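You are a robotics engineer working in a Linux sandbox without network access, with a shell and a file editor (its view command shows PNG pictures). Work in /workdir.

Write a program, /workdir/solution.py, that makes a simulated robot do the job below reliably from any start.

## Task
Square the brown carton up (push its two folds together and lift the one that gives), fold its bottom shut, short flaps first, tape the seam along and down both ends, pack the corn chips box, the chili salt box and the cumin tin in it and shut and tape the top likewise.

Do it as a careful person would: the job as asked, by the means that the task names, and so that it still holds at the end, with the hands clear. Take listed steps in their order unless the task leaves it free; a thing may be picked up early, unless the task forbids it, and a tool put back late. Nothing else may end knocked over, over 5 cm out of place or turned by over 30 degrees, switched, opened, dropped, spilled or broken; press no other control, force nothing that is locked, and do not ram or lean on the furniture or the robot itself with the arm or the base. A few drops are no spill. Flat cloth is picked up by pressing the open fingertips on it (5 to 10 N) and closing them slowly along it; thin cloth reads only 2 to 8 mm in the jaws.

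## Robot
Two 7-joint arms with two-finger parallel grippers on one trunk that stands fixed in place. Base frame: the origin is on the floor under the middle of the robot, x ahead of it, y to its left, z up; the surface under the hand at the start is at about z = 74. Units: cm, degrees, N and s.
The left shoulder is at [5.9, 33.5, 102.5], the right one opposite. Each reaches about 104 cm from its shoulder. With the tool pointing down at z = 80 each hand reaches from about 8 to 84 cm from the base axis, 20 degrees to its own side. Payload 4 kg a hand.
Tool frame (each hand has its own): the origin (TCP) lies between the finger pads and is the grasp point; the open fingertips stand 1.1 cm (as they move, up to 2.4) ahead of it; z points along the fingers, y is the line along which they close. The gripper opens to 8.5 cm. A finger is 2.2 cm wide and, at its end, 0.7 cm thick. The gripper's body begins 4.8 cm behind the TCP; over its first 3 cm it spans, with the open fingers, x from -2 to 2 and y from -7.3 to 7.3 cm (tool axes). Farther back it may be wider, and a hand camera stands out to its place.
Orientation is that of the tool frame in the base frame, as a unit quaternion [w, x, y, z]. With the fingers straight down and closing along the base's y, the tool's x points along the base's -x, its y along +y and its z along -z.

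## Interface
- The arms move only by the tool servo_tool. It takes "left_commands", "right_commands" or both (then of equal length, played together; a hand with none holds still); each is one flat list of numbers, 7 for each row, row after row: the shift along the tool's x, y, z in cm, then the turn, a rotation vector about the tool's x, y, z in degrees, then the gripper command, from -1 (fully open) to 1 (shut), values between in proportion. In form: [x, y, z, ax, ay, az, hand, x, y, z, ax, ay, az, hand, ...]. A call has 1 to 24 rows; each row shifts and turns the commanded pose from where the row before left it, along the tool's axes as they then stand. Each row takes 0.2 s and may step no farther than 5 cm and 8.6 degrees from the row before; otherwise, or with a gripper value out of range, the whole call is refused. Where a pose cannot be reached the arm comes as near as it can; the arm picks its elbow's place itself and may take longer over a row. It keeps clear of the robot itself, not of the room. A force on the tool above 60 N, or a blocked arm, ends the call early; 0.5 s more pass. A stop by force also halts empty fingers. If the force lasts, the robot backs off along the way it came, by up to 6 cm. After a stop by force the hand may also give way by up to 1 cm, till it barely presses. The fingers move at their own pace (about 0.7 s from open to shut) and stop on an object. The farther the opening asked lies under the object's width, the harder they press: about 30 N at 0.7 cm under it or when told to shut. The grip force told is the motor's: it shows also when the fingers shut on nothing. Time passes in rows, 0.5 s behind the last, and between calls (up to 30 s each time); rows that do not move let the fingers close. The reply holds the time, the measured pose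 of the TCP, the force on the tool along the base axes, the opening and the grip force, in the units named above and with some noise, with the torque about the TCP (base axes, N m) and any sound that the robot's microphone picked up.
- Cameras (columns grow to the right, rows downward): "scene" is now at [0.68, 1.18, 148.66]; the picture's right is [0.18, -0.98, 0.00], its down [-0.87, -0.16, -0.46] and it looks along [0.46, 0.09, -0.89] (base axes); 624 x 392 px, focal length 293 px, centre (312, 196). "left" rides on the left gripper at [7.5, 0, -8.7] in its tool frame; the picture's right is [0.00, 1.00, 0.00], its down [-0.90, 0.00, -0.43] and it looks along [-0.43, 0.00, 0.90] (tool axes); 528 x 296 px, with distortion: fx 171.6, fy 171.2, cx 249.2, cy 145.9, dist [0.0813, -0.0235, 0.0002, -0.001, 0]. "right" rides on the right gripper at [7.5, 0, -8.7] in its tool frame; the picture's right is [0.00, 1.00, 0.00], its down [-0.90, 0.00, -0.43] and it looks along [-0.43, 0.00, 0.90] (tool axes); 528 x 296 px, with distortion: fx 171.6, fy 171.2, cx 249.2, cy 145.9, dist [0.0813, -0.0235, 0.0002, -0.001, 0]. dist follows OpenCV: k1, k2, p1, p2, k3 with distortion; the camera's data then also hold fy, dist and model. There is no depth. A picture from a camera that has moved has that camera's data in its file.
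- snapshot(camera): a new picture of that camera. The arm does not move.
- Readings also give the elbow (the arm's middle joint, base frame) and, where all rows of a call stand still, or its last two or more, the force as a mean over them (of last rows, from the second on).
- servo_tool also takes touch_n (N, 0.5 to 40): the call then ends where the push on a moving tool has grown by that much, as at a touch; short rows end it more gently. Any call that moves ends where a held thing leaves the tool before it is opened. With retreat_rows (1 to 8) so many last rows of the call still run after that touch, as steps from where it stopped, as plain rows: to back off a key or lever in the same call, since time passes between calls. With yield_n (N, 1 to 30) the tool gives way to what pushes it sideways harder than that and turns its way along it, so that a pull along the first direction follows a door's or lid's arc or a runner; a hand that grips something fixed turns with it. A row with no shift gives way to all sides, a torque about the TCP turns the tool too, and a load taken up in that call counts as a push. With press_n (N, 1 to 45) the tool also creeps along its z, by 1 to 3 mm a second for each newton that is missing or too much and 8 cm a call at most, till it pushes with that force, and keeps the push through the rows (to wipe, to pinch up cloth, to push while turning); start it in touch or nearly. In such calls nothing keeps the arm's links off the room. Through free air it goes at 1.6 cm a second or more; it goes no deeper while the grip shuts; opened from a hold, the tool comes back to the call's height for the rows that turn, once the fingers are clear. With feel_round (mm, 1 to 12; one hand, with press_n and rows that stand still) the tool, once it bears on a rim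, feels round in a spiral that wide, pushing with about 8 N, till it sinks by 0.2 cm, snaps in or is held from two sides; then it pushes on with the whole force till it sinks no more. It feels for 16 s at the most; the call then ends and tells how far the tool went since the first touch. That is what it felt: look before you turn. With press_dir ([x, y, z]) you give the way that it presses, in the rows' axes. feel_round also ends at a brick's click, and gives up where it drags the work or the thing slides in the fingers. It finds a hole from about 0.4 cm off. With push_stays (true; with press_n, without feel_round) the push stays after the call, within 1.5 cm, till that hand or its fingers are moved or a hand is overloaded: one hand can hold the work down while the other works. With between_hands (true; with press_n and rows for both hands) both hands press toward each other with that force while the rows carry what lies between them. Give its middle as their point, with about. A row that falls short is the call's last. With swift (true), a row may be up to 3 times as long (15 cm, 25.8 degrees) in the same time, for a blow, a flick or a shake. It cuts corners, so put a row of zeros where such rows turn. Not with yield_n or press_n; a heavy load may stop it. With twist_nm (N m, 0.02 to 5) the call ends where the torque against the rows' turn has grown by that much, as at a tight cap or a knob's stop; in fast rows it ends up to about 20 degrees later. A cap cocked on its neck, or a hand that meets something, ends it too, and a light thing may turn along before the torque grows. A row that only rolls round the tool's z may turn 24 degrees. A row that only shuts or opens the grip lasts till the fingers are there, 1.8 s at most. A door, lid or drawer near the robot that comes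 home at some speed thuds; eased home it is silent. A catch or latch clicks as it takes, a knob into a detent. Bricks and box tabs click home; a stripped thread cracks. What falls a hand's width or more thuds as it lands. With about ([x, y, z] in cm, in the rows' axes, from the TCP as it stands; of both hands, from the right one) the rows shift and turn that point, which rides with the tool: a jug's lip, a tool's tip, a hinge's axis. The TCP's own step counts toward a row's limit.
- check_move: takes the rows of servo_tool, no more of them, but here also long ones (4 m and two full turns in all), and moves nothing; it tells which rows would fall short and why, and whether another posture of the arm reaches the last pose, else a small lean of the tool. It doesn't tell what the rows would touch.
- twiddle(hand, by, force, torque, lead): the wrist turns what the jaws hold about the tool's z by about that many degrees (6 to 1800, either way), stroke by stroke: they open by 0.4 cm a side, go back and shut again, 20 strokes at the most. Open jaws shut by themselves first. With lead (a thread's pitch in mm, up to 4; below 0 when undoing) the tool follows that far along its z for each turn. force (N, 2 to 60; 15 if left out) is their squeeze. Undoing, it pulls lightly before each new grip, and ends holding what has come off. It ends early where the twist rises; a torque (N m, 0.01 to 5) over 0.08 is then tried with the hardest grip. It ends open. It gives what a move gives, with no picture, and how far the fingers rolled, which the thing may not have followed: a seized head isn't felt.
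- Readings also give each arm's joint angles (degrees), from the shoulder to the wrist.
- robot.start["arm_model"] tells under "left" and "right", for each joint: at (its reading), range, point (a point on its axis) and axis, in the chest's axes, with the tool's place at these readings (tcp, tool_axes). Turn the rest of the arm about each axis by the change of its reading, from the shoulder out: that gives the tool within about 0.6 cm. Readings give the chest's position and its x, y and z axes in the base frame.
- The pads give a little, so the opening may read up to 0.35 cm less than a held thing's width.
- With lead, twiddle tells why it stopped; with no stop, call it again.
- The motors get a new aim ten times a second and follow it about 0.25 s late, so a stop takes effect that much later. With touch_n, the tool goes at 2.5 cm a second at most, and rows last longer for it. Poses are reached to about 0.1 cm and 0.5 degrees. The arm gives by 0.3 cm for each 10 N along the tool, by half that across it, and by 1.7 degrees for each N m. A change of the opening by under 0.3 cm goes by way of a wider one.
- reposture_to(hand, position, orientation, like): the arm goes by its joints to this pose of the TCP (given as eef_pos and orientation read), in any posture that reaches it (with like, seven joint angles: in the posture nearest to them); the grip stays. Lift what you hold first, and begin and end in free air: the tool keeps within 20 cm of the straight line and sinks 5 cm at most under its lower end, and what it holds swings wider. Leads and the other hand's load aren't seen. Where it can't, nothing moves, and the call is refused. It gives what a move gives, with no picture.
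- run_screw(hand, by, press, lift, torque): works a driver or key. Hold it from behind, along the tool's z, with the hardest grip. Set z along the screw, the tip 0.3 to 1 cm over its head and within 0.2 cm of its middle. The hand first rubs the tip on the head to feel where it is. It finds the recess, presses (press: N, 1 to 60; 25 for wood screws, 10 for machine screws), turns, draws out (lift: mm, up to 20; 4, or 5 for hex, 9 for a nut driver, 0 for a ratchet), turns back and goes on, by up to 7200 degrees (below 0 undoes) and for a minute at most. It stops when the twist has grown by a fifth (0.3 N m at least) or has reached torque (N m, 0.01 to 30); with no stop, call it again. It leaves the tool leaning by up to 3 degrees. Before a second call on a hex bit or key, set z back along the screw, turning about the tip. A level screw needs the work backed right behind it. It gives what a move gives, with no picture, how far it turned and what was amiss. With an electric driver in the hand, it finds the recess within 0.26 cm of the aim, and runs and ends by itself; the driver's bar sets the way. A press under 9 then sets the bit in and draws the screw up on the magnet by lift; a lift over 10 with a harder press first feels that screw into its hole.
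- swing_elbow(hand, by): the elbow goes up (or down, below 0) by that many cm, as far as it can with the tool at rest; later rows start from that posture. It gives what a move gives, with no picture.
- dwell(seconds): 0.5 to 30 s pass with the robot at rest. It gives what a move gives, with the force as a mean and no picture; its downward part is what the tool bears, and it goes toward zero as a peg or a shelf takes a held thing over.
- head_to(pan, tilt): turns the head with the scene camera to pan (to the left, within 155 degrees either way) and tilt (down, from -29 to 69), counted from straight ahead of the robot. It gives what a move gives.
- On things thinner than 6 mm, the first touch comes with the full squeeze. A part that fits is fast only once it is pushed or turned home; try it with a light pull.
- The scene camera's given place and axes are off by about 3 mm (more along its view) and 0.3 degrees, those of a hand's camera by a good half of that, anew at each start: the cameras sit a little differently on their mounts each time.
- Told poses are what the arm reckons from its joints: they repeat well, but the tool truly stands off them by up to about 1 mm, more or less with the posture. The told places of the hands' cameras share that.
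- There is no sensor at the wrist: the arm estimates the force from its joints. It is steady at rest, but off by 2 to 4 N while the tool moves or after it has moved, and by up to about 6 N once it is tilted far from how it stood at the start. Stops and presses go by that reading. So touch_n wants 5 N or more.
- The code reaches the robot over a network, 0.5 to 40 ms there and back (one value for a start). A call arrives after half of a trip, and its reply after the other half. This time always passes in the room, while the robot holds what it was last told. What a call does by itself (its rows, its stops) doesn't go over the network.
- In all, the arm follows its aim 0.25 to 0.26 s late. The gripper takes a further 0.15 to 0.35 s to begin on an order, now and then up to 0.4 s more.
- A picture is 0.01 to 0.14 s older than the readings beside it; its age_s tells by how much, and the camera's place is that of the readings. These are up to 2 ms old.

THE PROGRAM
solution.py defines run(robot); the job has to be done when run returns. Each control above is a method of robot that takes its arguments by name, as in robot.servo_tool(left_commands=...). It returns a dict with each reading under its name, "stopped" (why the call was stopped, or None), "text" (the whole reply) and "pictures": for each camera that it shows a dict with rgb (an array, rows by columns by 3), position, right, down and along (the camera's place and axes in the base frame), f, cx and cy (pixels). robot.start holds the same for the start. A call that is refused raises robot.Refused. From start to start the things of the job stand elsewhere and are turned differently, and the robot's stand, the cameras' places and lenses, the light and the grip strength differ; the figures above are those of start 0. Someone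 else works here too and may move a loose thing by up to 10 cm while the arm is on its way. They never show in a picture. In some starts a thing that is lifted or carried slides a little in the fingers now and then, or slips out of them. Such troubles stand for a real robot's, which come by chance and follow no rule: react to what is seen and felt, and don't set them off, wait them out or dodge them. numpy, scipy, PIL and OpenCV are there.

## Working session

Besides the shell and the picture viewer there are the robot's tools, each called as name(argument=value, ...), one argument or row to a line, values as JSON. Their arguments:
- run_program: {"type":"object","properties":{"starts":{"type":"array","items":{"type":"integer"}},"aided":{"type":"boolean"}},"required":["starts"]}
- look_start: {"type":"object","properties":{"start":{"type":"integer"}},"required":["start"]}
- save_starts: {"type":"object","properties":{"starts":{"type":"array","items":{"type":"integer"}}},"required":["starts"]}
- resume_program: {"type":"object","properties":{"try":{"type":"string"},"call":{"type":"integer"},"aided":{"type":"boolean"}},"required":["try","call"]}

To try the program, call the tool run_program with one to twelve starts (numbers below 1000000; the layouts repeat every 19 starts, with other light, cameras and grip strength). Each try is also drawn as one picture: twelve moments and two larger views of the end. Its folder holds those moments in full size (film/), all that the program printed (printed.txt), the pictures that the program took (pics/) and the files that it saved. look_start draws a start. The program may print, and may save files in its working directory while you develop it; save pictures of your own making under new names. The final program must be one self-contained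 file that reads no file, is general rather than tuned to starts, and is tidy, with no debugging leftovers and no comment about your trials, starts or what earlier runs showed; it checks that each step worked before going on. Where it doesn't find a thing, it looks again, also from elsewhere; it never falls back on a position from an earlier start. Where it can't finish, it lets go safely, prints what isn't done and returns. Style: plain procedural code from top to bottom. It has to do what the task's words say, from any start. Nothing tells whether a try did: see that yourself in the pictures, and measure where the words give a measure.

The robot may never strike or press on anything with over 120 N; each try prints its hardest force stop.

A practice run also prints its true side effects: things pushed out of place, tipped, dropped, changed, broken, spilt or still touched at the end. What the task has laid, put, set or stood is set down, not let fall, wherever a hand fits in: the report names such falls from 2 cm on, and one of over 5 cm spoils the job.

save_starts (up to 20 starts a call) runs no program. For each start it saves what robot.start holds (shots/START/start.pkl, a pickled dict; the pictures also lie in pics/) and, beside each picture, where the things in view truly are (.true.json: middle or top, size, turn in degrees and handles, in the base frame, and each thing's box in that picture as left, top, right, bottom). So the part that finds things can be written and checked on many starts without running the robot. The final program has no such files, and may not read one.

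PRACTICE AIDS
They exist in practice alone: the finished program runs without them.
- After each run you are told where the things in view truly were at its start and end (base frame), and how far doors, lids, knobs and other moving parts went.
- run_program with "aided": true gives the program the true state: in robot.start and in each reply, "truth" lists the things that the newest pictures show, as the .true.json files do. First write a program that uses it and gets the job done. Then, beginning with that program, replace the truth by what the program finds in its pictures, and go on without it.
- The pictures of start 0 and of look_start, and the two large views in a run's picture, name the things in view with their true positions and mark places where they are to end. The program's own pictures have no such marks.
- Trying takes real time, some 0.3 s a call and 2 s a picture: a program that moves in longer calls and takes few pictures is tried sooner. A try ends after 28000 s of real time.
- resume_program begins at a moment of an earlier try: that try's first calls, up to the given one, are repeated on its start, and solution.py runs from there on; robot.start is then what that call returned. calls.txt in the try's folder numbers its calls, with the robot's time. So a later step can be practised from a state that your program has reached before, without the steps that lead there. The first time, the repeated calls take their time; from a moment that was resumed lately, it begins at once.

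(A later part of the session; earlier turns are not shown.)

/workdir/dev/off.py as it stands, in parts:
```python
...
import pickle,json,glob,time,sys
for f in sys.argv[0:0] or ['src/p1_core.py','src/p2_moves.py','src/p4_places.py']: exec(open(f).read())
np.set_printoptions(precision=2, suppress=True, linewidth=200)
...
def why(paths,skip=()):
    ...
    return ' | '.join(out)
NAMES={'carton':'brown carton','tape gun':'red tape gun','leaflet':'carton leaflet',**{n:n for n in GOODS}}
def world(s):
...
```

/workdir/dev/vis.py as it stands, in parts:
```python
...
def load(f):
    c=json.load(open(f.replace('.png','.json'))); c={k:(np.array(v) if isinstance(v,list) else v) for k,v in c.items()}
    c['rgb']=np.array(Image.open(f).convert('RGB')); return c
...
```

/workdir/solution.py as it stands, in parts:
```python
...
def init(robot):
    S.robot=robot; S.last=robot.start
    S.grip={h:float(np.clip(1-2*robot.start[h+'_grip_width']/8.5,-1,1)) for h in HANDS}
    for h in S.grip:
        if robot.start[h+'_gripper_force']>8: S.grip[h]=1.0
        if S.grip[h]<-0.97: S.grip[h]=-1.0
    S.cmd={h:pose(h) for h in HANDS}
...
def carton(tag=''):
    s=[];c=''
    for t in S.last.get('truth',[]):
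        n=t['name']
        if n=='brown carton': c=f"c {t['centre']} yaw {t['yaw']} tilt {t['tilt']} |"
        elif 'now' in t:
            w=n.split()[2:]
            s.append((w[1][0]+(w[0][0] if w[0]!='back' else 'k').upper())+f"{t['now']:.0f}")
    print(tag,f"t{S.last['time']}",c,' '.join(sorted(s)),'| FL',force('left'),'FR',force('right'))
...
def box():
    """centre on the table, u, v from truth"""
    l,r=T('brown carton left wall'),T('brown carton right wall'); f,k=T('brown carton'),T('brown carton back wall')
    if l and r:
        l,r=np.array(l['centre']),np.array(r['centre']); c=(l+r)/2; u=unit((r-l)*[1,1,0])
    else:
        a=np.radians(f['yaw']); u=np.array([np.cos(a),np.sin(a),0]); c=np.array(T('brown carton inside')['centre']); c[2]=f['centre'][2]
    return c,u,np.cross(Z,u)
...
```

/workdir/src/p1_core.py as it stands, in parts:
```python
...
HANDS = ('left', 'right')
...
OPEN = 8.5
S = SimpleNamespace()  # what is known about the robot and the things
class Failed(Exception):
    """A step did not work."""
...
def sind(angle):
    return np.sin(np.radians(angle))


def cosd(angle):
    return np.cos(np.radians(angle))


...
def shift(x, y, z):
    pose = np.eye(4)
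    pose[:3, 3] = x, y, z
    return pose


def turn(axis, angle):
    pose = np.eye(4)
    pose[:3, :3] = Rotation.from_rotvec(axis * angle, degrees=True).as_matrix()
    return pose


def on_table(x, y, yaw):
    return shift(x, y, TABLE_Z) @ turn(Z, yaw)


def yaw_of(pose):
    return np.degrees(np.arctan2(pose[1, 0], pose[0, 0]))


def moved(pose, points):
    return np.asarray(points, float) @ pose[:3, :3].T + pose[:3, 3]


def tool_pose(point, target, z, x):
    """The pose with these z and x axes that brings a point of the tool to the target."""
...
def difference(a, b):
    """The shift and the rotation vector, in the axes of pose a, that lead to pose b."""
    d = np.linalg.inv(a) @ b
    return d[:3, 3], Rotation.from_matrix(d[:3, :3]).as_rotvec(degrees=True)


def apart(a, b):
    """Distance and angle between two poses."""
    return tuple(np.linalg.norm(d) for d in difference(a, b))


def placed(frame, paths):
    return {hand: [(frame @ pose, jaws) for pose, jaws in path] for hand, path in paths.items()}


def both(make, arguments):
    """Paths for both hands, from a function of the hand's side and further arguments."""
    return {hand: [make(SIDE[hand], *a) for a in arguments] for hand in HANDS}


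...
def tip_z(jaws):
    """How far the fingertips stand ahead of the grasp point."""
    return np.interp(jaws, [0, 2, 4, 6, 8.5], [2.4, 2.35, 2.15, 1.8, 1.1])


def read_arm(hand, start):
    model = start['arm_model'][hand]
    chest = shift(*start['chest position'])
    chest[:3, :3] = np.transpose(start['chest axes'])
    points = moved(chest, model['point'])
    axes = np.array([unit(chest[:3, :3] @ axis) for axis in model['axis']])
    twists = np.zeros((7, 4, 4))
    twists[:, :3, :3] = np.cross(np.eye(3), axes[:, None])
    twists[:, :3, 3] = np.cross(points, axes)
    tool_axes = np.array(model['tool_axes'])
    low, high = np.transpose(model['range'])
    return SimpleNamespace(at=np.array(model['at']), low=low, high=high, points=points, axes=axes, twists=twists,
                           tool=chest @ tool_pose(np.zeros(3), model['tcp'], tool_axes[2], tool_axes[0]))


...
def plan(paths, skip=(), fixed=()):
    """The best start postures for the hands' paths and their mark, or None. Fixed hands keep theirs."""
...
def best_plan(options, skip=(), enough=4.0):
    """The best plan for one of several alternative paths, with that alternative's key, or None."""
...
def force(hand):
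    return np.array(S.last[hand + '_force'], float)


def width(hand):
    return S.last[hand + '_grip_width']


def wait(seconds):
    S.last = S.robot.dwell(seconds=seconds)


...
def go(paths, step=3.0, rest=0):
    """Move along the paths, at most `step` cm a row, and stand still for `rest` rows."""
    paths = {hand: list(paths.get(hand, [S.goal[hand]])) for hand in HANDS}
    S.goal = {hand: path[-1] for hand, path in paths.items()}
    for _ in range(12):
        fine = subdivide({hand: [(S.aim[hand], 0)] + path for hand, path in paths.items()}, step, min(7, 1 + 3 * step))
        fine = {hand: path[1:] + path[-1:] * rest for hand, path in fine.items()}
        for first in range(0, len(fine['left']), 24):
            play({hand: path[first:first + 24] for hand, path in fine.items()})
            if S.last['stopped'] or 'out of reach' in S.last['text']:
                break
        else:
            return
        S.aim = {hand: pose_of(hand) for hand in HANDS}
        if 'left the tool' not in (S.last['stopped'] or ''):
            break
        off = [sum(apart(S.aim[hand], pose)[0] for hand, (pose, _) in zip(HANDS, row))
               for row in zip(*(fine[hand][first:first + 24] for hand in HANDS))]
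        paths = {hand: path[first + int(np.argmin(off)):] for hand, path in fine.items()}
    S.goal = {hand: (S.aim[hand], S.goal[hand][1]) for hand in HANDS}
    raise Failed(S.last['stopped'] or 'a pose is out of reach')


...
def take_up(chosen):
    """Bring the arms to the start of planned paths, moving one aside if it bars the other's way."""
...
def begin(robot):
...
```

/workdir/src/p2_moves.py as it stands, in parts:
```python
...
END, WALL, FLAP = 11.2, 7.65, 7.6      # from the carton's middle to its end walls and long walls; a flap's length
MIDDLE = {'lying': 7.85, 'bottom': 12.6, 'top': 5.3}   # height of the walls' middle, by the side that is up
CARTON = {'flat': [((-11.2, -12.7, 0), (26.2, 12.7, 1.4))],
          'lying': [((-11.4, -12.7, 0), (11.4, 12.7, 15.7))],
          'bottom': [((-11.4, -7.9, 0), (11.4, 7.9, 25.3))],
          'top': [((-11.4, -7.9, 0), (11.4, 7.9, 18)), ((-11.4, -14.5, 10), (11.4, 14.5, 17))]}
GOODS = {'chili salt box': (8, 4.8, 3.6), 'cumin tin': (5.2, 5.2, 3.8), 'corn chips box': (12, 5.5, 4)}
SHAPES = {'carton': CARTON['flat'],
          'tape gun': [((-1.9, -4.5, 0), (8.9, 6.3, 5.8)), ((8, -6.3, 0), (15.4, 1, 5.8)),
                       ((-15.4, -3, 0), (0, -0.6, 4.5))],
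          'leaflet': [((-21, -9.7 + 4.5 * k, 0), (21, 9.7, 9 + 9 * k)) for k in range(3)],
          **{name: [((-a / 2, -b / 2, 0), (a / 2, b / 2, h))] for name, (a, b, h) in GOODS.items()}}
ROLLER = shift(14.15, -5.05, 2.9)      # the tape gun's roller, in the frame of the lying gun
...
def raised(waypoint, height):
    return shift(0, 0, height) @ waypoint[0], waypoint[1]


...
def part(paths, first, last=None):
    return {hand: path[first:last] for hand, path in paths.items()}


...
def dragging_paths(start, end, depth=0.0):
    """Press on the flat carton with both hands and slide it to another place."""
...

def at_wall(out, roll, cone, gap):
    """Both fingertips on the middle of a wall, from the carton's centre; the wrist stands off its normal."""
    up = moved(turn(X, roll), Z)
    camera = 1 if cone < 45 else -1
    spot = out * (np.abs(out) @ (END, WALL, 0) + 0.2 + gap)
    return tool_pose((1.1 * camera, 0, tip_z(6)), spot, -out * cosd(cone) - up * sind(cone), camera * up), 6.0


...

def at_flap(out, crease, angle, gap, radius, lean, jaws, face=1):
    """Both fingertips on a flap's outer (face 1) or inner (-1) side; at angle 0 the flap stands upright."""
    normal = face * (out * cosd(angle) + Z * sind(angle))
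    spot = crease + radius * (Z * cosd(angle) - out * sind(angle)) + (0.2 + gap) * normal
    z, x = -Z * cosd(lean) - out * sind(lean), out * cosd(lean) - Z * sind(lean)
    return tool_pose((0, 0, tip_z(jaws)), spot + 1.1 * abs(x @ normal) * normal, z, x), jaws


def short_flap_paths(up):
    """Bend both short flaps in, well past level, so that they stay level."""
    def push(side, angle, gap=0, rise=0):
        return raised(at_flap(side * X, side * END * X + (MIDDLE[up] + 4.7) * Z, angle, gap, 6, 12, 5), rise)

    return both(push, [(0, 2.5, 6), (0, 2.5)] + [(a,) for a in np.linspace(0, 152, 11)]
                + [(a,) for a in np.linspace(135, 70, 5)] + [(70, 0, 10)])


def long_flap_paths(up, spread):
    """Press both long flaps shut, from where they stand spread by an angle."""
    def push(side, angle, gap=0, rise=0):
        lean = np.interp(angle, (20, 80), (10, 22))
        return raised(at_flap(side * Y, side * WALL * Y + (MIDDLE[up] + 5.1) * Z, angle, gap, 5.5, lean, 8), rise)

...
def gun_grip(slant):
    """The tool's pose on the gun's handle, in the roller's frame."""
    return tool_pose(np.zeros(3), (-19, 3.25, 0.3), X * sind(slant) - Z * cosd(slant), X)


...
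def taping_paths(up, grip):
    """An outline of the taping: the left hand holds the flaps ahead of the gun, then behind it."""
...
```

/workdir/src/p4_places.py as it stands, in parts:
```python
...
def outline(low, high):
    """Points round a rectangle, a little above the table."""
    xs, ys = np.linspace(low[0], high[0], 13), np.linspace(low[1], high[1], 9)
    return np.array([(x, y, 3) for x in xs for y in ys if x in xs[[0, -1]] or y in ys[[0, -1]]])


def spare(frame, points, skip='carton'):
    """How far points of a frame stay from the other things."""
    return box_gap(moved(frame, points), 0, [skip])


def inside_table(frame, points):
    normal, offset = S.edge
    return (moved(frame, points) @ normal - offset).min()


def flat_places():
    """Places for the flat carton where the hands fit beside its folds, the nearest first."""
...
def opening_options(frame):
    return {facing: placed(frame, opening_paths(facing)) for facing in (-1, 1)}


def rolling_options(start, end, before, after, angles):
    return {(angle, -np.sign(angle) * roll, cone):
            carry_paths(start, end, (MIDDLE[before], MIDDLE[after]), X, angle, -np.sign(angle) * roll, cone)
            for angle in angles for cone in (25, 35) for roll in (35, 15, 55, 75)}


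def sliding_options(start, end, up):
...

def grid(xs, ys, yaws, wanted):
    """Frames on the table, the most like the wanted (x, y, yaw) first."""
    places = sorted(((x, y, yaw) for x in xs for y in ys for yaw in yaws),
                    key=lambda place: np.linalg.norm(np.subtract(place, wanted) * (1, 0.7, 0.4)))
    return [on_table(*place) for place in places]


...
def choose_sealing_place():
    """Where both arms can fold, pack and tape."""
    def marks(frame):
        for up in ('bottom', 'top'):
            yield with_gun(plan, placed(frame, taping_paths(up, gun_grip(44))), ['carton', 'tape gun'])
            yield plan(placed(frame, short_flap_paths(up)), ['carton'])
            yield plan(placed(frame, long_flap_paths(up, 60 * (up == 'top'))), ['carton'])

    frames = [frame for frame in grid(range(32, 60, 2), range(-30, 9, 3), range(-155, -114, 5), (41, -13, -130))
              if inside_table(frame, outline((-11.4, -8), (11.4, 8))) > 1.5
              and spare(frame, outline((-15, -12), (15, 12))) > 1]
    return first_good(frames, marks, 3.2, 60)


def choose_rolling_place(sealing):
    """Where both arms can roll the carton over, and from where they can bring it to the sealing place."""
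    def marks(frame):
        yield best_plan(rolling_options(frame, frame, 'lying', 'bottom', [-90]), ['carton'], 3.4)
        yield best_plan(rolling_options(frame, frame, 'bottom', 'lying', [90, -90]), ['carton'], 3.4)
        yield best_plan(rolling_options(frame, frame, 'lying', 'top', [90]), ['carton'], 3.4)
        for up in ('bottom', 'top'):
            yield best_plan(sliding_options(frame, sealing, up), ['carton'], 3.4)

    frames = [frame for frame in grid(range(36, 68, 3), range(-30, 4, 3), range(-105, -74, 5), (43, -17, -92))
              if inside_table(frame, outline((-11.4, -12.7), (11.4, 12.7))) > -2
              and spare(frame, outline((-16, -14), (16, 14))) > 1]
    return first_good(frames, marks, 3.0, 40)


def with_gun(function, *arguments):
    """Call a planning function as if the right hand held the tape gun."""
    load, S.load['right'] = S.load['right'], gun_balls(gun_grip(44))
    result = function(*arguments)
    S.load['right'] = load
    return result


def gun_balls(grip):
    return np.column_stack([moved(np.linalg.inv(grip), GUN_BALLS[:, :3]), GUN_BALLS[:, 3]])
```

```bash
cd /workdir; cat > dev/t.py <<'EOF'
exec(open('dev/off.py').read())
for s in (7,12):
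  world(s); P=on_table(42,-15,-135)
  print(s,{n:(round(F[0,3]),round(F[1,3])) for n,F in S.where.items()})
  for x,y,az in[(42,-15,-92),(46,-18,-95),(42,-21,-100)]:
    F=on_table(x,y,az); print(x,y,az)
    for b,a,an in(('lying','bottom',-90),('lying','top',90),('lying','top',-90)):
        for k,o in rolling_options(F,F,b,a,[an]).items():
            if k[2]==25: print('  ',b,a,tuple(map(int,k)),why(o,['carton']))
    for up in('bottom','top'):
        for k,o in sliding_options(F,P,up).items():
            if k[0][1]==1: print('  ',up,k[1:],why(o,['carton']))
EOF
python3 dev/t.py
```

```text
7 {'carton': (37, -10), 'tape gun': (51, -45), 'leaflet': (75, -3), 'chili salt box': (48, 21), 'cumin tin': (54, 10), 'corn chips box': (40, 9)}
42 -15 -92
   lying bottom (-90, 35, 25) l: m12 j1=-163@28/29 room1.1@3 ball11 err0.1 step8 | r: m21 j4=124@5/29 room2.9@25 ball11 err0.1 step5
   lying bottom (-90, 15, 25) l: m12 j6=-105@28/29 room2.0@3 ball20 err0.1 step8 | r: m22 j6=95@28/29 room2.4@25 ball11 err0.1 step4
   lying bottom (-90, 55, 25) l: m0 j3=-175@24/29 room-0.8@3 ball11 err0.1 step9 | r: m21 j4=124@6/29 room3.1@24 ball0 err0.1 step5
   lying bottom (-90, 75, 25) l: m-8 j3=-183@21/29 room-2.0@3 ball11 err0.1 step8 | r: m7 j5=168@3/29 room1.1@3 ball22 err0.1 step5
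   lying top (90, -35, 25) l: m2 j6=-115@26/29 room-2.0@25 ball11 err0.1 step7 | r: m8 j7=167@25/29 room0.7@25 ball22 err0.1 step5
   lying top (90, -15, 25) l: m-9 j6=-126@28/29 room-2.0@25 ball11 err0.1 step7 | r: m3 j7=172@25/29 room-1.1@25 ball22 err0.1 step5
   lying top (90, -55, 25) l: m7 j6=-110@0/29 room-1.4@25 ball11 err0.1 step7 | r: m22 j4=123@23/29 room0.7@2 ball11 err0.1 step4
   lying top (90, -75, 25) l: m6 j6=-111@0/29 room-1.1@3 ball16 err0.1 step7 | r: m4 j2=-122@24/29 room-0.5@4 ball22 err0.1 step4
   lying top (-90, 35, 25) l: m5 j6=-112@28/29 room-0.8@24 ball20 err0.1 step6 | r: m21 j4=124@5/29 room-0.4@24 ball22 err0.1 step4
   lying top (-90, 15, 25) l: m-6 j6=-123@28/29 room-1.1@25 ball16 err0.0 step6 | r: m26 j4=119@5/29 room-3.0@24 ball22 err0.1 step4
   lying top (-90, 55, 25) l: m2 j6=-115@3/29 room-0.8@3 ball11 err0.1 step6 | r: m17 j7=158@3/29 room0.1@26 ball11 err0.1 step5
   lying top (-90, 75, 25) l: m1 j6=-116@3/29 room-2.0@3 ball11 err0.1 step7 | r: m5 j7=170@3/29 room0.6@25 ball11 err0.1 step5
   bottom (0, 60) l: m23 j4=122@19/23 room3.9@0 ball7 err0.1 step5 | r: m8 j6=109@0/23 room-0.5@3 ball21 err0.1 step7
   bottom (0, 48) l: m5 j6=112@0/23 room0.3@0 ball7 err0.1 step5 | r:nostart
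   top (0, 60) l: m19 j4=126@21/23 room3.9@4 ball0 err0.1 step5 | r: m-1 j1=-176@22/23 room-2.3@3 ball12 err0.1 step6
   top (0, 48) l: m4 j6=113@0/23 room0.3@0 ball7 err0.1 step4 | r:nostart
46 -18 -95
   lying bottom (-90, 35, 25) l: m10 j6=-107@28/29 room1.9@3 ball11 err0.1 step8 | r: m18 j7=157@3/29 room2.1@25 ball11 err0.1 step5
   lying bottom (-90, 15, 25) l: m15 j6=-102@28/29 room2.5@4 ball20 err0.1 step9 | r: m5 j2=-121@4/29 room0.5@25 ball11 err0.1 step4
   lying bottom (-90, 55, 25) l: m5 j3=-170@24/29 room0.7@3 ball11 err0.1 step8 | r: m23 j2=103@3/29 room2.2@3 ball20 err0.1 step5
   lying bottom (-90, 75, 25) l: m6 j3=-169@24/29 room0.7@3 ball11 err0.1 step8 | r: m5 j7=170@3/29 room0.8@3 ball22 err0.1 step5
   lying top (90, -35, 25) l: m7 j6=-110@27/29 room0.1@25 ball19 err0.1 step7 | r: m4 j7=171@25/29 room-0.7@3 ball11 err0.1 step4
   lying top (90, -15, 25) l: m-4 j6=-121@28/29 room-1.4@25 ball19 err0.1 step6 | r: m-7 j5=182@24/29 room-1.8@25 ball22 err0.1 step4
   lying top (90, -55, 25) l: m4 j6=-113@0/29 room0.3@24 ball20 err0.1 step6 | r: m29 j2=97@25/29 room-2.0@3 ball11 err0.1 step4
   lying top (90, -75, 25) l: m6 j6=-111@0/29 room0.5@24 ball20 err0.1 step7 | r: m5 j2=-121@24/29 room-2.0@3 ball11 err0.1 step4
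   lying top (-90, 35, 25) l: m2 j6=-115@28/29 room0.3@25 ball19 err0.1 step6 | r: m26 j4=119@5/29 room-2.0@25 ball11 err0.1 step4
   lying top (-90, 15, 25) l: m-6 j6=-123@28/29 room-1.2@25 ball19 err0.0 step6 | r: m1 j2=-125@4/29 room-3.2@24 ball19 err0.1 step4
   lying top (-90, 55, 25) l: m5 j6=-112@2/29 room0.7@3 ball11 err0.1 step6 | r: m15 j7=160@3/29 room-2.0@25 ball11 err0.1 step4
   lying top (-90, 75, 25) l: m4 j6=-113@3/29 room0.7@3 ball11 err0.0 step7 | r: m5 j6=-112@28/29 room-1.2@25 ball11 err0.1 step6
   bottom (0, 60) l: m20 j6=-97@0/17 room3.5@3 ball0 err0.1 step7 | r:nostart
   bottom (0, 48) l: m11 j4=134@13/17 room3.4@3 ball0 err0.2 step8 | r:nostart
   top (0, 60) l: m17 j6=-100@0/17 room3.4@1 ball0 err0.1 step7 | r: m3 j5=172@3/17 room-3.4@3 ball23 err0.2 step8
   top (0, 48) l: m8 j4=137@16/17 room3.3@0 ball0 err0.2 step8 | r:nostart
42 -21 -100
   lying bottom (-90, 35, 25) l: m13 j6=-104@28/29 room2.4@3 ball20 err0.1 step8 | r: m19 j4=126@5/29 room1.5@3 ball20 err0.1 step5
   lying bottom (-90, 15, 25) l: m14 j6=-103@28/29 room2.5@3 ball20 err0.1 step9 | r: m23 j6=94@28/29 room1.6@3 ball20 err0.1 step4
   lying bottom (-90, 55, 25) l: m20 j4=125@0/29 room2.2@3 ball20 err0.1 step9 | r: m19 j7=156@3/29 room1.4@3 ball20 err0.1 step5
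   lying bottom (-90, 75, 25) l: m10 j3=-165@24/29 room1.2@3 ball19 err0.1 step8 | r: m6 j6=-111@28/29 room1.2@3 ball20 err0.1 step7
   lying top (90, -35, 25) l: m9 j6=-108@26/29 room0.2@25 ball20 err0.1 step7 | r: m19 j4=126@22/29 room-1.0@25 ball20 err0.1 step5
   lying top (90, -15, 25) l: m5 j3=-170@12/29 room-1.3@25 ball19 err0.1 step8 | r: m7 j6=-110@0/29 room-1.1@25 ball20 err0.1 step7
   lying top (90, -55, 25) l: m7 j6=-110@0/29 room0.3@25 ball20 err0.1 step7 | r: m21 j4=124@23/29 room-0.9@25 ball20 err0.1 step5
   lying top (90, -75, 25) l: m12 j6=-105@0/29 room0.4@25 ball20 err0.1 step8 | r: m25 j4=120@23/29 room-0.9@25 ball20 err0.1 step4
   lying top (-90, 35, 25) l: m4 j6=-113@28/29 room0.5@25 ball20 err0.0 step6 | r: m19 j4=126@5/29 room-1.1@25 ball20 err0.1 step5
   lying top (-90, 15, 25) l: m-4 j6=-121@28/29 room-1.1@25 ball22 err0.0 step6 | r: m24 j4=121@5/29 room-2.8@24 ball12 err0.1 step4
   lying top (-90, 55, 25) l: m9 j6=-108@3/29 room0.5@25 ball20 err0.1 step6 | r: m-4 j6=-121@28/29 room-1.0@25 ball20 err0.1 step7
   lying top (-90, 75, 25) l: m5 j6=-112@3/29 room0.5@25 ball20 err0.0 step7 | r: m1 j6=-116@28/29 room-0.9@25 ball20 err0.1 step6
   bottom (0, 60) l: m21 j6=-96@0/17 room3.5@4 ball0 err0.1 step7 | r: m12 j6=105@0/17 room0.2@3 ball21 err0.1 step6
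   bottom (0, 48) l: m10 j6=107@0/17 room1.8@0 ball7 err0.2 step8 | r:nostart
   top (0, 60) l: m17 j6=100@0/17 room3.4@1 ball0 err0.1 step7 | r: m-3 j1=-178@16/17 room-2.8@3 ball17 err0.1 step6
   top (0, 48) l: m8 j4=137@16/17 room1.8@0 ball7 err0.3 step8 | r: m3 j6=114@0/17 room-3.0@3 ball7 err0.2 step8
12 {'carton': (38, -10), 'tape gun': (51, -48), 'leaflet': (72, -15), 'chili salt box': (47, 16), 'cumin tin': (57, 14), 'corn chips box': (34, 20)}
42 -15 -92
   lying bottom (-90, 35, 25) l: m12 j1=-163@28/29 room3.3@3 ball20 err0.1 step8 | r: m18 j2=108@3/29 room3.5@24 ball0 err0.1 step4
   lying bottom (-90, 15, 25) l: m19 j4=126@0/29 room3.3@3 ball20 err0.1 step9 | r: m20 j2=106@3/29 room3.4@24 ball0 err0.1 step4
   lying bottom (-90, 55, 25) l: m8 j4=137@0/29 room3.3@3 ball20 err0.1 step8 | r: m21 j4=124@6/29 room3.2@24 ball0 err0.1 step5
   lying bottom (-90, 75, 25) l: m6 j4=139@0/29 room1.3@3 ball22 err0.1 step9 | r: m14 j5=161@3/29 room1.7@3 ball22 err0.1 step6
   lying top (90, -35, 25) l: m7 j1=-168@0/29 room1.1@24 ball10 err0.1 step8 | r: m8 j7=167@25/29 room1.1@25 ball15 err0.1 step5
   lying top (90, -15, 25) l: m2 j6=-115@26/29 room-1.3@25 ball22 err0.1 step7 | r: m3 j7=172@25/29 room-0.4@25 ball16 err0.1 step4
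   lying top (90, -55, 25) l: m12 j1=-163@0/29 room1.5@25 ball20 err0.1 step7 | r: m22 j4=123@23/29 room2.1@4 ball22 err0.1 step4
   lying top (90, -75, 25) l: m19 j4=126@28/29 room1.4@25 ball20 err0.1 step9 | r: m5 j2=-121@24/29 room-0.4@4 ball22 err0.1 step4
   lying top (-90, 35, 25) l: m5 j6=-112@28/29 room0.5@25 ball19 err0.1 step6 | r: m21 j4=124@5/29 room-0.2@24 ball22 err0.1 step4
   lying top (-90, 15, 25) l: m3 j6=-114@28/29 room-0.9@24 ball22 err0.1 step6 | r: m26 j4=119@5/29 room-2.9@24 ball23 err0.1 step4
   lying top (-90, 55, 25) l: m6 j4=139@0/29 room1.0@25 ball20 err0.1 step7 | r: m17 j7=158@3/29 room2.3@24 ball22 err0.1 step5
   lying top (-90, 75, 25) l: m6 j4=139@0/29 room1.2@25 ball20 err0.1 step7 | r: m9 j1=166@23/29 room1.7@3 ball22 err0.1 step7
   bottom (0, 60) l: m23 j4=122@19/23 room3.9@0 ball7 err0.1 step5 | r: m7 j6=110@0/23 room-0.3@3 ball21 err0.1 step7
   bottom (0, 48) l: m5 j6=112@0/23 room0.3@0 ball7 err0.1 step5 | r:nostart
   top (0, 60) l: m19 j4=126@21/23 room3.8@4 ball0 err0.1 step5 | r: m-1 j1=-176@22/23 room-2.0@3 ball17 err0.1 step6
   top (0, 48) l: m4 j6=113@0/23 room0.3@0 ball7 err0.1 step4 | r:nostart
46 -18 -95
   lying bottom (-90, 35, 25) l: m22 j6=-95@28/29 room3.4@24 ball17 err0.1 step9 | r: m18 j7=157@3/29 room2.7@25 ball11 err0.1 step5
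   lying bottom (-90, 15, 25) l: m8 j3=-167@24/29 room1.4@24 ball17 err0.1 step8 | r: m14 j2=-112@4/29 room1.5@25 ball11 err0.1 step4
   lying bottom (-90, 55, 25) l: m19 j4=126@0/29 room3.6@3 ball10 err0.1 step9 | r: m23 j2=103@3/29 room3.1@3 ball22 err0.1 step5
   lying bottom (-90, 75, 25) l: m7 j3=-168@24/29 room1.2@4 ball7 err0.1 step8 | r: m5 j7=170@3/29 room0.8@3 ball22 err0.1 step5
   lying top (90, -35, 25) l: m7 j6=-110@27/29 room1.1@24 ball10 err0.1 step7 | r: m4 j7=171@25/29 room0.5@3 ball11 err0.1 step4
   lying top (90, -15, 25) l: m-4 j6=-121@28/29 room-1.4@24 ball7 err0.1 step6 | r: m-7 j5=182@24/29 room-1.8@25 ball22 err0.1 step4
   lying top (90, -55, 25) l: m6 j3=-169@4/29 room1.1@4 ball17 err0.1 step8 | r: m29 j2=97@25/29 room0.2@2 ball11 err0.1 step4
   lying top (90, -75, 25) l: m-7 j7=182@25/29 room-1.9@4 ball17 err0.0 step7 | r: m5 j2=-121@24/29 room-0.7@4 ball19 err0.1 step4
   lying top (-90, 35, 25) l: m-1 j6=-118@28/29 room-0.8@24 ball17 err0.0 step6 | r: m26 j4=119@5/29 room-1.4@24 ball19 err0.1 step4
   lying top (-90, 15, 25) l: m-7 j6=-124@28/29 room-1.9@23 ball17 err0.0 step6 | r: m1 j2=-125@4/29 room-3.1@24 ball22 err0.1 step4
   lying top (-90, 55, 25) l: m14 j1=-161@28/29 room2.4@25 ball20 err0.1 step7 | r: m14 j7=161@3/29 room-0.2@26 ball11 err0.1 step4
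   lying top (-90, 75, 25) l: m7 j6=-110@3/29 room1.2@4 ball7 err0.1 step7 | r: m5 j6=-112@28/29 room0.3@25 ball11 err0.1 step6
   bottom (0, 60) l: m20 j6=-97@0/17 room3.6@3 ball0 err0.1 step7 | r:nostart
   bottom (0, 48) l: m11 j4=134@13/17 room3.4@3 ball0 err0.2 step8 | r:nostart
   top (0, 60) l: m17 j6=-100@0/17 room3.4@1 ball0 err0.1 step7 | r: m3 j5=172@3/17 room-3.0@3 ball12 err0.2 step8
   top (0, 48) l: m8 j4=137@16/17 room3.4@0 ball0 err0.2 step8 | r:nostart
42 -21 -100
   lying bottom (-90, 35, 25) l: m26 j4=119@0/29 room4.9@24 ball0 err0.1 step12 | r: m19 j4=126@5/29 room2.2@3 ball20 err0.1 step5
   lying bottom (-90, 15, 25) l: m14 j6=-103@28/29 room2.1@25 ball17 err0.1 step9 | r: m23 j6=94@28/29 room2.2@3 ball20 err0.1 step4
   lying bottom (-90, 55, 25) l: m20 j4=125@0/29 room3.6@3 ball10 err0.1 step9 | r: m19 j7=156@3/29 room2.1@3 ball20 err0.1 step5
   lying bottom (-90, 75, 25) l: m10 j3=-165@24/29 room1.2@3 ball7 err0.1 step8 | r: m11 j5=164@3/29 room2.0@3 ball20 err0.1 step5
   lying top (90, -35, 25) l: m9 j6=-108@26/29 room1.1@24 ball10 err0.1 step7 | r: m19 j4=126@22/29 room0.4@25 ball20 err0.1 step5
   lying top (90, -15, 25) l: m5 j3=-170@12/29 room-1.4@25 ball7 err0.1 step8 | r: m7 j6=-110@0/29 room-0.4@24 ball16 err0.1 step7
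   lying top (90, -55, 25) l: m26 j4=119@28/29 room2.1@3 ball17 err0.1 step9 | r: m21 j4=124@23/29 room0.5@25 ball20 err0.1 step5
   lying top (90, -75, 25) l: m13 j6=-104@0/29 room-0.2@3 ball17 err0.1 step8 | r: m26 j4=119@23/29 room-0.3@4 ball12 err0.1 step4
   lying top (-90, 35, 25) l: m5 j6=-112@28/29 room0.8@25 ball17 err0.1 step6 | r: m19 j4=126@5/29 room-0.1@25 ball19 err0.1 step5
   lying top (-90, 15, 25) l: m-4 j6=-121@28/29 room-0.9@24 ball23 err0.0 step6 | r: m24 j4=121@5/29 room-2.8@24 ball12 err0.1 step4
   lying top (-90, 55, 25) l: m14 j6=-103@3/29 room2.5@24 ball15 err0.1 step7 | r: m19 j7=156@3/29 room0.4@25 ball20 err0.1 step5
   lying top (-90, 75, 25) l: m7 j6=-110@3/29 room1.2@3 ball7 err0.1 step7 | r: m4 j6=-113@28/29 room0.4@25 ball20 err0.1 step6
   bottom (0, 60) l: m17 j6=100@0/17 room3.5@3 ball0 err0.1 step7 | r: m12 j6=105@0/17 room0.9@3 ball21 err0.1 step6
   bottom (0, 48) l: m10 j6=107@0/17 room1.8@0 ball7 err0.2 step8 | r:nostart
   top (0, 60) l: m17 j6=100@0/17 room3.4@1 ball0 err0.1 step7 | r: m-3 j1=-178@16/17 room-1.3@2 ball17 err0.1 step6
   top (0, 48) l: m8 j4=137@16/17 room1.8@0 ball7 err0.3 step8 | r: m3 j6=114@0/17 room-4.1@3 ball7 err0.2 step8
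```

```bash
cd /workdir; python3 - <<'EOF'
s=open('src/p2_moves.py').read()
a=s.index('def at_wall'); b=s.index('def at_flap')
s=s[:a]+'''def at_end_wall(side, roll, cone, gap, jaws):
    """Both fingertips on an end wall, from the carton's axis; the wrist stands off that axis toward `roll`."""
    up = moved(turn(X, roll), Z)
    camera = 1 if cone < 50 else -1
    return tool_pose((1.1 * camera, 0, tip_z(jaws)), side * (END + 0.2 + gap) * X,
                     -side * X * cosd(cone) - up * sind(cone), camera * up), jaws


def carry_paths(start, end, before, after, angle, roll, cone):
    """Squeeze the carton's ends, lift it, roll it by an angle about its length and set it down at `end`."""
    step, twist = difference(start, end)
    offset = moved(turn(X, -angle), Z) * (3.0 if angle == 0 else 1.6 * (after == 'top'))
    jaws = 4.0 if angle else 6.0

    def hold(side, share, lift, gap, rise=0):
        height = MIDDLE[before] * cosd(angle * share) + MIDDLE[after] * abs(sind(angle * share)) + lift
        middle = start @ shift(*step * share + height * Z) @ turn(twist, share) @ turn(X, angle * share)
        return raised((middle @ shift(*offset) @ at_end_wall(side, roll, cone, gap, jaws)[0], jaws), rise)

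    rise = 6 if angle else 11
    return both(hold, [(0, 0, 2.5, rise), (0, 0, 1.5), (0, 0, -0.6)] + [(k / 6, 1.2, -0.6) for k in range(7)]
                + [(1, 0, -0.6), (1, 0, 1.5), (1, 0, 2.5, rise)])


'''+s[b:]
s=s.replace('''        return raised(at_flap(side * X, side * END * X + (MIDDLE[up] + 4.7) * Z, angle, gap, 6, 12, 5), rise)
''','''        lean = np.interp(angle, (10, 60), (2, 9))
        return raised(at_flap(side * X, side * END * X + (MIDDLE[up] + 4.7) * Z, angle, gap, 6, lean, 5), rise)
''').replace("[(0, 2.5, 6), (0, 2.5)] + [(a,) for a in np.linspace(0, 152","[(0, 2.5, 5), (0, 2.5)] + [(a,) for a in np.linspace(0, 152").replace("[(70, 0, 10)]","[(70, 0, 9)]")
s=s.replace("lean = np.interp(angle, (20, 80), (10, 22))","lean = np.interp(angle, (10, 70), (2, 22))")
open('src/p2_moves.py','w').write(s)
s=open('src/p4_places.py').read()
a=s.index('def rolling_options'); b=s.index('def grid')
s=s[:a]+'''def rolling_options(frame, before, after, angle):
    return {(roll, cone): carry_paths(frame, frame, before, after, angle, -np.sign(angle) * roll, cone)
            for cone in (28, 38) for roll in (55, 35, 20, 70)}


def sliding_options(start, end, up):
    return {(roll, cone): carry_paths(start, end, up, up, 0, roll, cone) for cone in (80, 86) for roll in (0, -15, 15)}


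'''+s[b:]
a=s.index('def choose_rolling_place'); b=s.index('def with_gun')
s=s[:a]+'''def choose_rolling_place(start, rolls, sealing):
    """Where both arms can make these rolls, on the carton's way from its start to the sealing place."""
    def marks(frame):
        for roll in reversed(rolls):
            yield best_plan(rolling_options(frame, *roll), ['carton'], 3.2)
        if frame is not start:
            yield best_plan(sliding_options(start, frame, rolls[0][0]), ['carton'], 3.2)
        yield best_plan(sliding_options(frame, sealing, rolls[-1][1]), ['carton'], 3.2)

    frames = [frame for frame in [start] + grid(range(36, 68, 3), range(-30, 4, 3), range(-102, -70, 6), (43, -19, -95))
              if inside_table(frame, outline((-11.4, -8), (11.4, 8))) > 0
              and spare(frame, outline((-16, -14), (16, 14))) > 1]
    return first_good(frames, marks, 3.0, 30)


'''+s[b:]
s=s.replace("inside_table(frame, outline((-11.4, -8), (11.4, 8))) > 1.5\n","inside_table(frame, outline((-11.4, -2), (11.4, 2))) > 0\n")
s=s.replace('''            yield plan(placed(frame, long_flap_paths(up, 60 * (up == 'top'))), ['carton'])
''','''            yield plan(placed(frame, long_flap_paths(up, 60 * (up == 'top'))), ['carton'])
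            yield best_plan(sliding_options(frame, frame, up), ['carton'], 3.2)
''')
open('src/p4_places.py','w').write(s)
EOF
cat > dev/t.py <<'EOF'
exec(open('dev/off.py').read())
def f3(F): return None if F is None else (round(F[0,3]),round(F[1,3]),round(yaw_of(F)))
fg=first_good
def first_good(frames,marks,w,m):
    F=fg(frames,marks,w,m)
    print(f3(F),[round(float(p.mark),1) for p in marks(F)] if F is not None else '',end=' '); return F
for s in map(int,sys.argv[1:]):
    world(s); F=S.where['carton']; t=time.time()
    p=best_plan(opening_options(F),['carton'])
    print(s,end=' '); G=F
    if not p or p.mark<2.5:
        for k in range(2):
            G=first_good(flat_places(),lambda G:(best_plan(o,['carton'],3) for o in(opening_options(G),{0:dragging_paths(F,G)})),2.8,30)
            if G is not None: break
            S.where['tape gun']=shift(0,-15,0)@S.where['tape gun']
    print('seal',end=' ');P=choose_sealing_place()
    if P is not None and G is not None:
        print('r1',end=' ');choose_rolling_place(G@shift(12.4,0,0),[('lying','bottom',-90)],P)
        del S.where['tape gun']
        print('r2',end=' ');choose_rolling_place(P,[('bottom','lying',90),('lying','top',90)],P)
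    print('%.0fs'%(time.time()-t),flush=True)
EOF
export OMP_NUM_THREADS=1; (python3 dev/t.py 0 1 2 3 4 5 6 7 8 > /tmp/a.txt & python3 dev/t.py 9 10 11 12 13 14 15 16 17 18 > /tmp/b.txt; wait); cat /tmp/a.txt /tmp/b.txt | tr -d ','
```

```text
0 seal (38 -12 -125) [3.5 3.6 3.2 3.6 4.2 3.2 3.3 3.9] r1 (37 -21 -102) [3.5 3.4] r2 (42 -18 -96) [4.0 4.0 3.5 3.7] 34s
1 None  (45 -21 -92) [3.4 3.9] seal (42 -21 -135) [2.6 3.2 3.4 3.7 3.9 3.2 3.5 3.5] r1 (45 -33 -92) [3.5 3.5] r2 (42 -21 -96) [3.2 4.1 3.5 3.2] 16s
2 (52 -21 -87) [3.3 3.9] seal (40 -15 -125) [2.9 4.1 3.4 4.1 4.3 3.5 2.1 3.4] r1 (45 -15 -102) [3.6 4.5 4.1] r2 (39 -24 -96) [3.5 3.3 4.1 3.3] 25s
3 seal (42 -18 -135) [3.2 3.7 3.3 3.9 4.2 3.4 3.2 3.6] r1 (42 -18 -96) [4.4 4.6 3.5] r2 (42 -18 -96) [3.4 4.0 3.5 3.1] 29s
4 (33 -14 -85) [3.5 2.9] seal (42 -18 -135) [3.2 3.7 3.3 3.9 4.1 3.3 3.2 3.6] r1 (42 -18 -96) [4.3 4.6 3.5] r2 (42 -18 -96) [3.4 3.9 3.5 3.1] 13s
5 seal (42 -18 -135) [3.3 3.7 3.3 4.0 4.2 3.4 3.3 3.6] r1 (42 -21 -96) [4.2 4.1 3.6] r2 (42 -21 -96) [3.2 4.1 3.5 3.2] 14s
6 (42 -14 -84) [3.3 3.9] seal (38 -15 -125) [3.4 3.8 3.4 3.8 4.4 3.2 3.3 4.1] r1 (42 -18 -96) [3.7 4.6 3.8] r2 (42 -18 -96) [4.0 4.0 3.8 4.1] 39s
7 seal (42 -18 -135) [3.2 3.7 3.3 3.9 4.1 3.3 3.2 3.5] r1 (42 -18 -96) [4.4 4.7 3.6] r2 (42 -18 -96) [3.7 4.0 3.6 3.1] 28s
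8 (39 -16 -97) [3.3 3.2] seal (40 -18 -130) [2.9 3.4 3.0 3.6 3.9 2.9 3.2 3.4] r1 (38 -29 -97) [4.0 3.5] r2 (42 -21 -96) [3.4 4.1 3.4 3.4] 24s
9 None  (53 -14 -100) [3.3 3.8] seal (38 -24 -135) [2.3 3.1 3.6 3.4 3.4 2.3 3.1 2.9] r1 (51 -27 -100) [4.7 3.3] r2 (42 -27 -102) [4.0 4.2 3.3 2.4] 51s
10 (63 -1 -86) [3.2 3.8] seal (38 0 -125) [3.1 4.1 3.0 4.8 3.8 3.3 3.2 4.1] r1 (45 -3 -84) [3.1 4.5 4.1] r2 (60 -18 -90) [3.4 4.1 4.0 3.4] 25s
11 (36 -10 -88) [3.0 3.2] seal (42 -18 -135) [3.2 3.7 3.2 3.8 4.1 3.3 3.2 3.5] r1 (42 -18 -96) [4.4 4.7 3.6] r2 (42 -18 -96) [3.6 4.0 3.6 3.1] 31s
12 seal (42 -18 -135) [3.2 3.7 3.3 3.9 4.1 3.4 3.2 3.6] r1 (38 -22 -87) [3.1 3.6] r2 (42 -18 -96) [4.0 4.0 3.6 3.1] 38s
13 seal (42 -18 -135) [3.2 3.7 3.2 3.9 4.1 3.4 3.1 3.6] r1 (37 -21 -93) [3.6 3.5] r2 (42 -18 -96) [3.9 4.0 3.5 3.1] 32s
14 seal (42 -18 -135) [3.2 3.7 3.3 3.9 4.1 3.4 3.2 3.6] r1 (42 -18 -96) [3.7 4.6 3.5] r2 (42 -18 -96) [4.0 4.0 3.5 3.1] 22s
15 (35 -15 -83) [3.3 3.4] seal (42 -18 -135) [3.3 3.7 3.3 4.0 4.2 3.4 3.0 3.6] r1 (42 -18 -96) [4.1 4.6 3.5] r2 (42 -18 -96) [4.0 3.7 3.5 3.1] 23s
16 (33 -15 -84) [3.3 2.9] seal (42 -18 -135) [3.3 3.7 3.3 4.0 4.2 3.4 3.2 3.6] r1 (42 -18 -96) [4.0 4.6 3.5] r2 (42 -21 -96) [3.3 4.1 3.5 3.1] 12s
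17 seal (42 -18 -135) [3.3 3.7 3.3 4.0 4.2 3.4 3.2 3.6] r1 (42 -18 -96) [3.7 4.7 3.5] r2 (42 -18 -96) [3.3 4.0 3.5 3.1] 26s
18 seal (42 -21 -135) [2.7 3.1 3.5 3.8 3.9 3.3 3.0 3.5] r1 (45 -21 -90) [3.5 3.8 3.5] r2 (45 -21 -90) [3.2 3.4 3.4 3.2] 12s
```

```bash
cd /workdir; cat > src/p5_steps.py <<'EOF'


# ---------------------------------------------------------------- the steps

def approach(name, options, enough=3.6):
    """Bring the hands to the start of the best of the paths made for a thing's place, and look again.

    Returns those paths for the place where the thing is then seen.
    """
    for _ in range(4):
        before = S.where[name]
        chosen = best_plan(options(before), [name], enough)
        if not chosen:
            raise Failed(f'the arms cannot work on the {name} where it is')
        take_up(chosen)
        locate(name)
        distance, angle = apart(before, S.where[name])
        if distance < 2 and angle < 6:
            return options(S.where[name])[chosen.key]
    raise Failed(f'the {name} does not stay in its place')


def forces():
    return {hand: force(hand) for hand in HANDS}


def pushes(zero):
    """How hard each hand pushes, counted from an earlier reading."""
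    return {hand: np.linalg.norm(force(hand) - zero[hand]) for hand in HANDS}


def feel(hand, waypoint_at, depths, wanted, direction):
    """Press step by step in a direction until the push has grown by so much; returns the depth."""
    go({hand: [waypoint_at(depths[0])]}, 0.5, 3)
    zero = force(hand)
    for depth in depths[1:]:
        go({hand: [waypoint_at(depth)]}, 0.3, 3)
        trace(f'feel {depth:.2f}')
        if (zero - force(hand)) @ direction >= wanted:
            return depth
    raise Failed(f'the {hand} hand does not meet what it should')


def carton_is(stance, frame):
    S.stance, S.where['carton'], S.shape['carton'] = stance, frame, CARTON[stance]


def make_room():
    """Slide the flat carton to where the hands fit beside its folds, if they do not fit where it lies."""
    start = S.where['carton']
    here = best_plan(opening_options(start), ['carton'])
    if here and here.mark >= 2.5:
        return

    def marks(frame):
        yield best_plan(opening_options(frame), ['carton'], 3)
        yield plan(dragging_paths(start, frame), ['carton'])

    end = first_good(flat_places(), marks, 2.8, 30)
    if end is None:
        take_gun()
        lay_gun(choose_gun_place())
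        end = first_good(flat_places(), marks, 2.8, 30)
    if end is None:
        raise Failed('there is no room to open the carton')
    paths = approach('carton', lambda frame: {0: dragging_paths(frame, end)})
    go(part(paths, 0, 2), 2)
    for hand, path in paths.items():
        depth = feel(hand, lambda d: raised(path[2], -d), np.arange(-0.75, 1, 0.25), 6, -Z)
        paths[hand] = [raised(waypoint, -depth) for waypoint in path]
    go(part(paths, 2, -1), 0.8)
    trace('dragged')
    go(part(paths, -1), 1.5)
    carton_is('flat', end)
    locate('carton')


def square_up():
    paths = approach('carton', opening_options)
    go(part(paths, 0, 2), 2, 2)
    zero = forces()
    go(part(paths, 2, 3), 0.4)
    go(part(paths, 3, 5), 0.2, 2)
    trace('squeezed')
    if min(pushes(zero).values()) < 8:
        raise Failed('the folds are not between the hands')
    go(part(paths, 5, 9), 0.5)
    trace('lifted')
    go(part(paths, 9, 16), 0.8)
    trace('up')
    go(part(paths, 16, 17), 0.3)
    go(part(paths, 17, 19), 2)
    trace('hooked')
    go(part(paths, 19, 23), 0.8)
    trace('over')
    wait(20)
    go(part(paths, 23), 0.7)
    carton_is('lying', S.where['carton'] @ shift(12.4, 0, 0))
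    locate('carton')
    trace('square')


def carry(options, stance):
    """Take the carton between both hands along one of the paths, and set it down."""
    paths = approach('carton', options)
    go(part(paths, 0, 2), 2, 2)
    zero = forces()
    go(part(paths, 2, 3), 0.4, 2)
    trace('squeezed')
    if min(pushes(zero).values()) < 3:
        raise Failed('the carton is not between the hands')
    go(part(paths, 3, -3), 1.2)
    trace('carried')
    go(part(paths, -3, -2), 0.3, 1)
    go(part(paths, -2, -1), 0.6)
    go(part(paths, -1), 2)


def slide(end):
    distance, angle = apart(S.where['carton'], end)
    if distance > 1.5 or angle > 4:
        carry(lambda frame: sliding_options(frame, end, S.stance), S.stance)
        carton_is(S.stance, end)
        locate('carton')
        trace('slid')


def roll_over(rolls):
    """Roll the carton by quarter turns about its length and bring it to the sealing place."""
    slide(choose_rolling_place(S.where['carton'], rolls, S.sealing))
    for before, after, angle in rolls:
        carry(lambda frame: rolling_options(frame, before, after, angle), after)
        carton_is(after, S.where['carton'])
        locate('carton')
        trace('rolled')
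    slide(S.sealing)


def bend(paths, deepest, seconds, limit):
    """Push two flaps along the paths, hold them at the deepest waypoint and let them go."""
    go(part(paths, 0, 2), 2, 2)
    zero = forces()
    for i in range(2, deepest + 1):
        go(part(paths, i, i + 1), 1.0)
        trace(f'bend {i}')
        if max(pushes(zero).values()) > limit:
            break
    wait(seconds)
    go(part(paths, deepest + 1, -1), 1.0)
    go(part(paths, -1), 2)
    trace('bent')


def fold_flaps(spread):
    bend(approach('carton', lambda frame: {0: placed(frame, short_flap_paths(S.stance))}), 12, 18, 12)
    bend(approach('carton', lambda frame: {0: placed(frame, long_flap_paths(S.stance, spread))}), 11, 15, 12)


def gun_paths(frame, slant, jaws):
    pose = frame @ ROLLER @ gun_grip(slant)
    return {'right': [raised((pose, jaws), height) for height in (9, 0, 16)]}


def take_gun():
    path = approach('tape gun', lambda frame: {0: gun_paths(frame, 40, 5.5)})['right']
    go({'right': path[:2]}, 1.5)
    go({'right': [(path[1][0], 0)]}, rest=6)
    go({'right': [(path[2][0], 0)]}, 1.0, 2)
    trace('gun')
    if not 1.6 < width('right') < 2.8:
        raise Failed('the tape gun is not in the hand')
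    S.grip = gun_grip(44)
    S.load['right'] = gun_balls(S.grip)
    del S.where['tape gun']


def lay_gun(frame):
    chosen = plan(gun_paths(frame, 40, 0))
    take_up(chosen)


def tape():
    lid = MIDDLE[S.stance] + 5.3
    paths = approach('carton', lambda frame: {0: placed(frame, taping_paths(S.stance, S.grip))})
    trace('tape ready')
EOF
cat > dev/truth.py <<'EOF'


np.set_printoptions(precision=1, suppress=True, linewidth=200)
NAMES={'tape gun':'red tape gun','leaflet':'carton leaflet',**{n:n for n in GOODS}}
KNOWN={}
def truth():
    for t in S.last.get('truth',[]): KNOWN[t['name']]=t
    return {t['name']:t for t in S.last.get('truth',[])}
def true_carton():
    t=truth(); f=t.get('brown carton')
    if not f: return None
    k=t.get('brown carton back wall'); l=t.get('brown carton left wall'); r=t.get('brown carton right wall')
    c=np.array(f['centre'])
    if S.stance=='flat': pass
    elif S.stance=='lying': pass
    elif k: c=(c+k['centre'])/2
    elif l and r: c=(np.array(l['centre'])+r['centre'])/2
    else: c=np.array(t['brown carton inside'].get('centre') or t['brown carton inside']['top'])
    return on_table(c[0],c[1],f['yaw'])
def true_pose(name):
    if name=='carton': return true_carton()
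    t=truth().get(NAMES[name])
    return t and on_table(*t['centre'][:2],t['yaw'])
def trace(tag):
    s=[];c=''
    for n,t in truth().items():
        if n=='brown carton': c=f"{t['centre']} y{t['yaw']:.0f} t{t['tilt']}".replace(', ',' ')
        elif 'now' in t:
            w=n.split()[2:]
            if w[0] in SHOWN or w[1]=='wall' and w[0]=='left': s.append((w[1][0]+(w[0][0] if w[0]!='back' else 'k').upper())+f"{t['now']:.0f}")
    h=' '.join(x[7:] for x in S.heard); S.heard=[]
    print(tag,f"#{S.robot.n} t{S.last['time']:.0f}",c,' '.join(x for x in sorted(s) if x[2:] not in('0','-0')),np.round(force('left')).astype(int),np.round(force('right')).astype(int),h)
SHOWN=('left','right','front','back')
class Counted:
    def __init__(s,r,n): s.r=r; s.n=n; s.Refused=r.Refused; s.start=r.start
    def __getattr__(s,k):
        def f(**a):
            try: out=getattr(s.r,k)(**a)
            except s.Refused as e:
                print('refused',k,str(e)[:150]); raise
            finally: s.n+=1
            if out.get('stopped') and 'left the tool' not in out['stopped']: print('STOP',k,out['stopped'][:200])
            return out
        return f
def dev_begin(robot,stance='flat',n=0):
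    if 'arm_model' not in robot.start: robot.start['arm_model']=ARM
    begin(Counted(robot,n)); S.shape=dict(SHAPES); S.stance=stance; S.shape['carton']=CARTON[stance]
    if n:
        for h in HANDS: S.goal[h]=(S.aim[h],0 if S.last[h+'_gripper_force']>8 else min(OPEN,width(h)))
    truth()
EOF
cat > dev/aided.py <<'EOF'
def locate(name):
    p=true_pose(name)
    if p is None: print('not in view',name); return
    if name in S.where:
        d,a=apart(S.where[name],p)
        if d>1 or a>3: print(f'  {name} off by {d:.1f} cm {a:.0f} deg')
    S.where[name]=p
def survey():
    for n in ['carton',*NAMES]: locate(n)
    S.edge=(X,21)
EOF
python3 - <<'EOF'
import pickle
s=pickle.load(open('/workdir/shots/0/start.pkl','rb'))
open('/workdir/dev/arm.py','w').write('ARM='+repr(s['arm_model'])+'\n')
EOF
cat > dev/mk.sh <<'EOF'
#!/bin/bash
# usage: mk.sh  (main on stdin)
cd /workdir; cat src/p1_core.py src/p2_moves.py src/p3*.py src/p4_places.py src/p5_steps.py dev/arm.py dev/truth.py $EXTRA - 2>/dev/null > solution.py; python3 -m py_compile solution.py
EOF
chmod +x dev/mk.sh; EXTRA=dev/aided.py dev/mk.sh <<'EOF'
def run(robot):
    dev_begin(robot); survey()
    make_room(); square_up()
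    S.sealing=choose_sealing_place()
    roll_over([('lying','bottom',-90)])
    fold_flaps(0)
    take_gun()
    tape()
EOF
```

```text
(no output)
```

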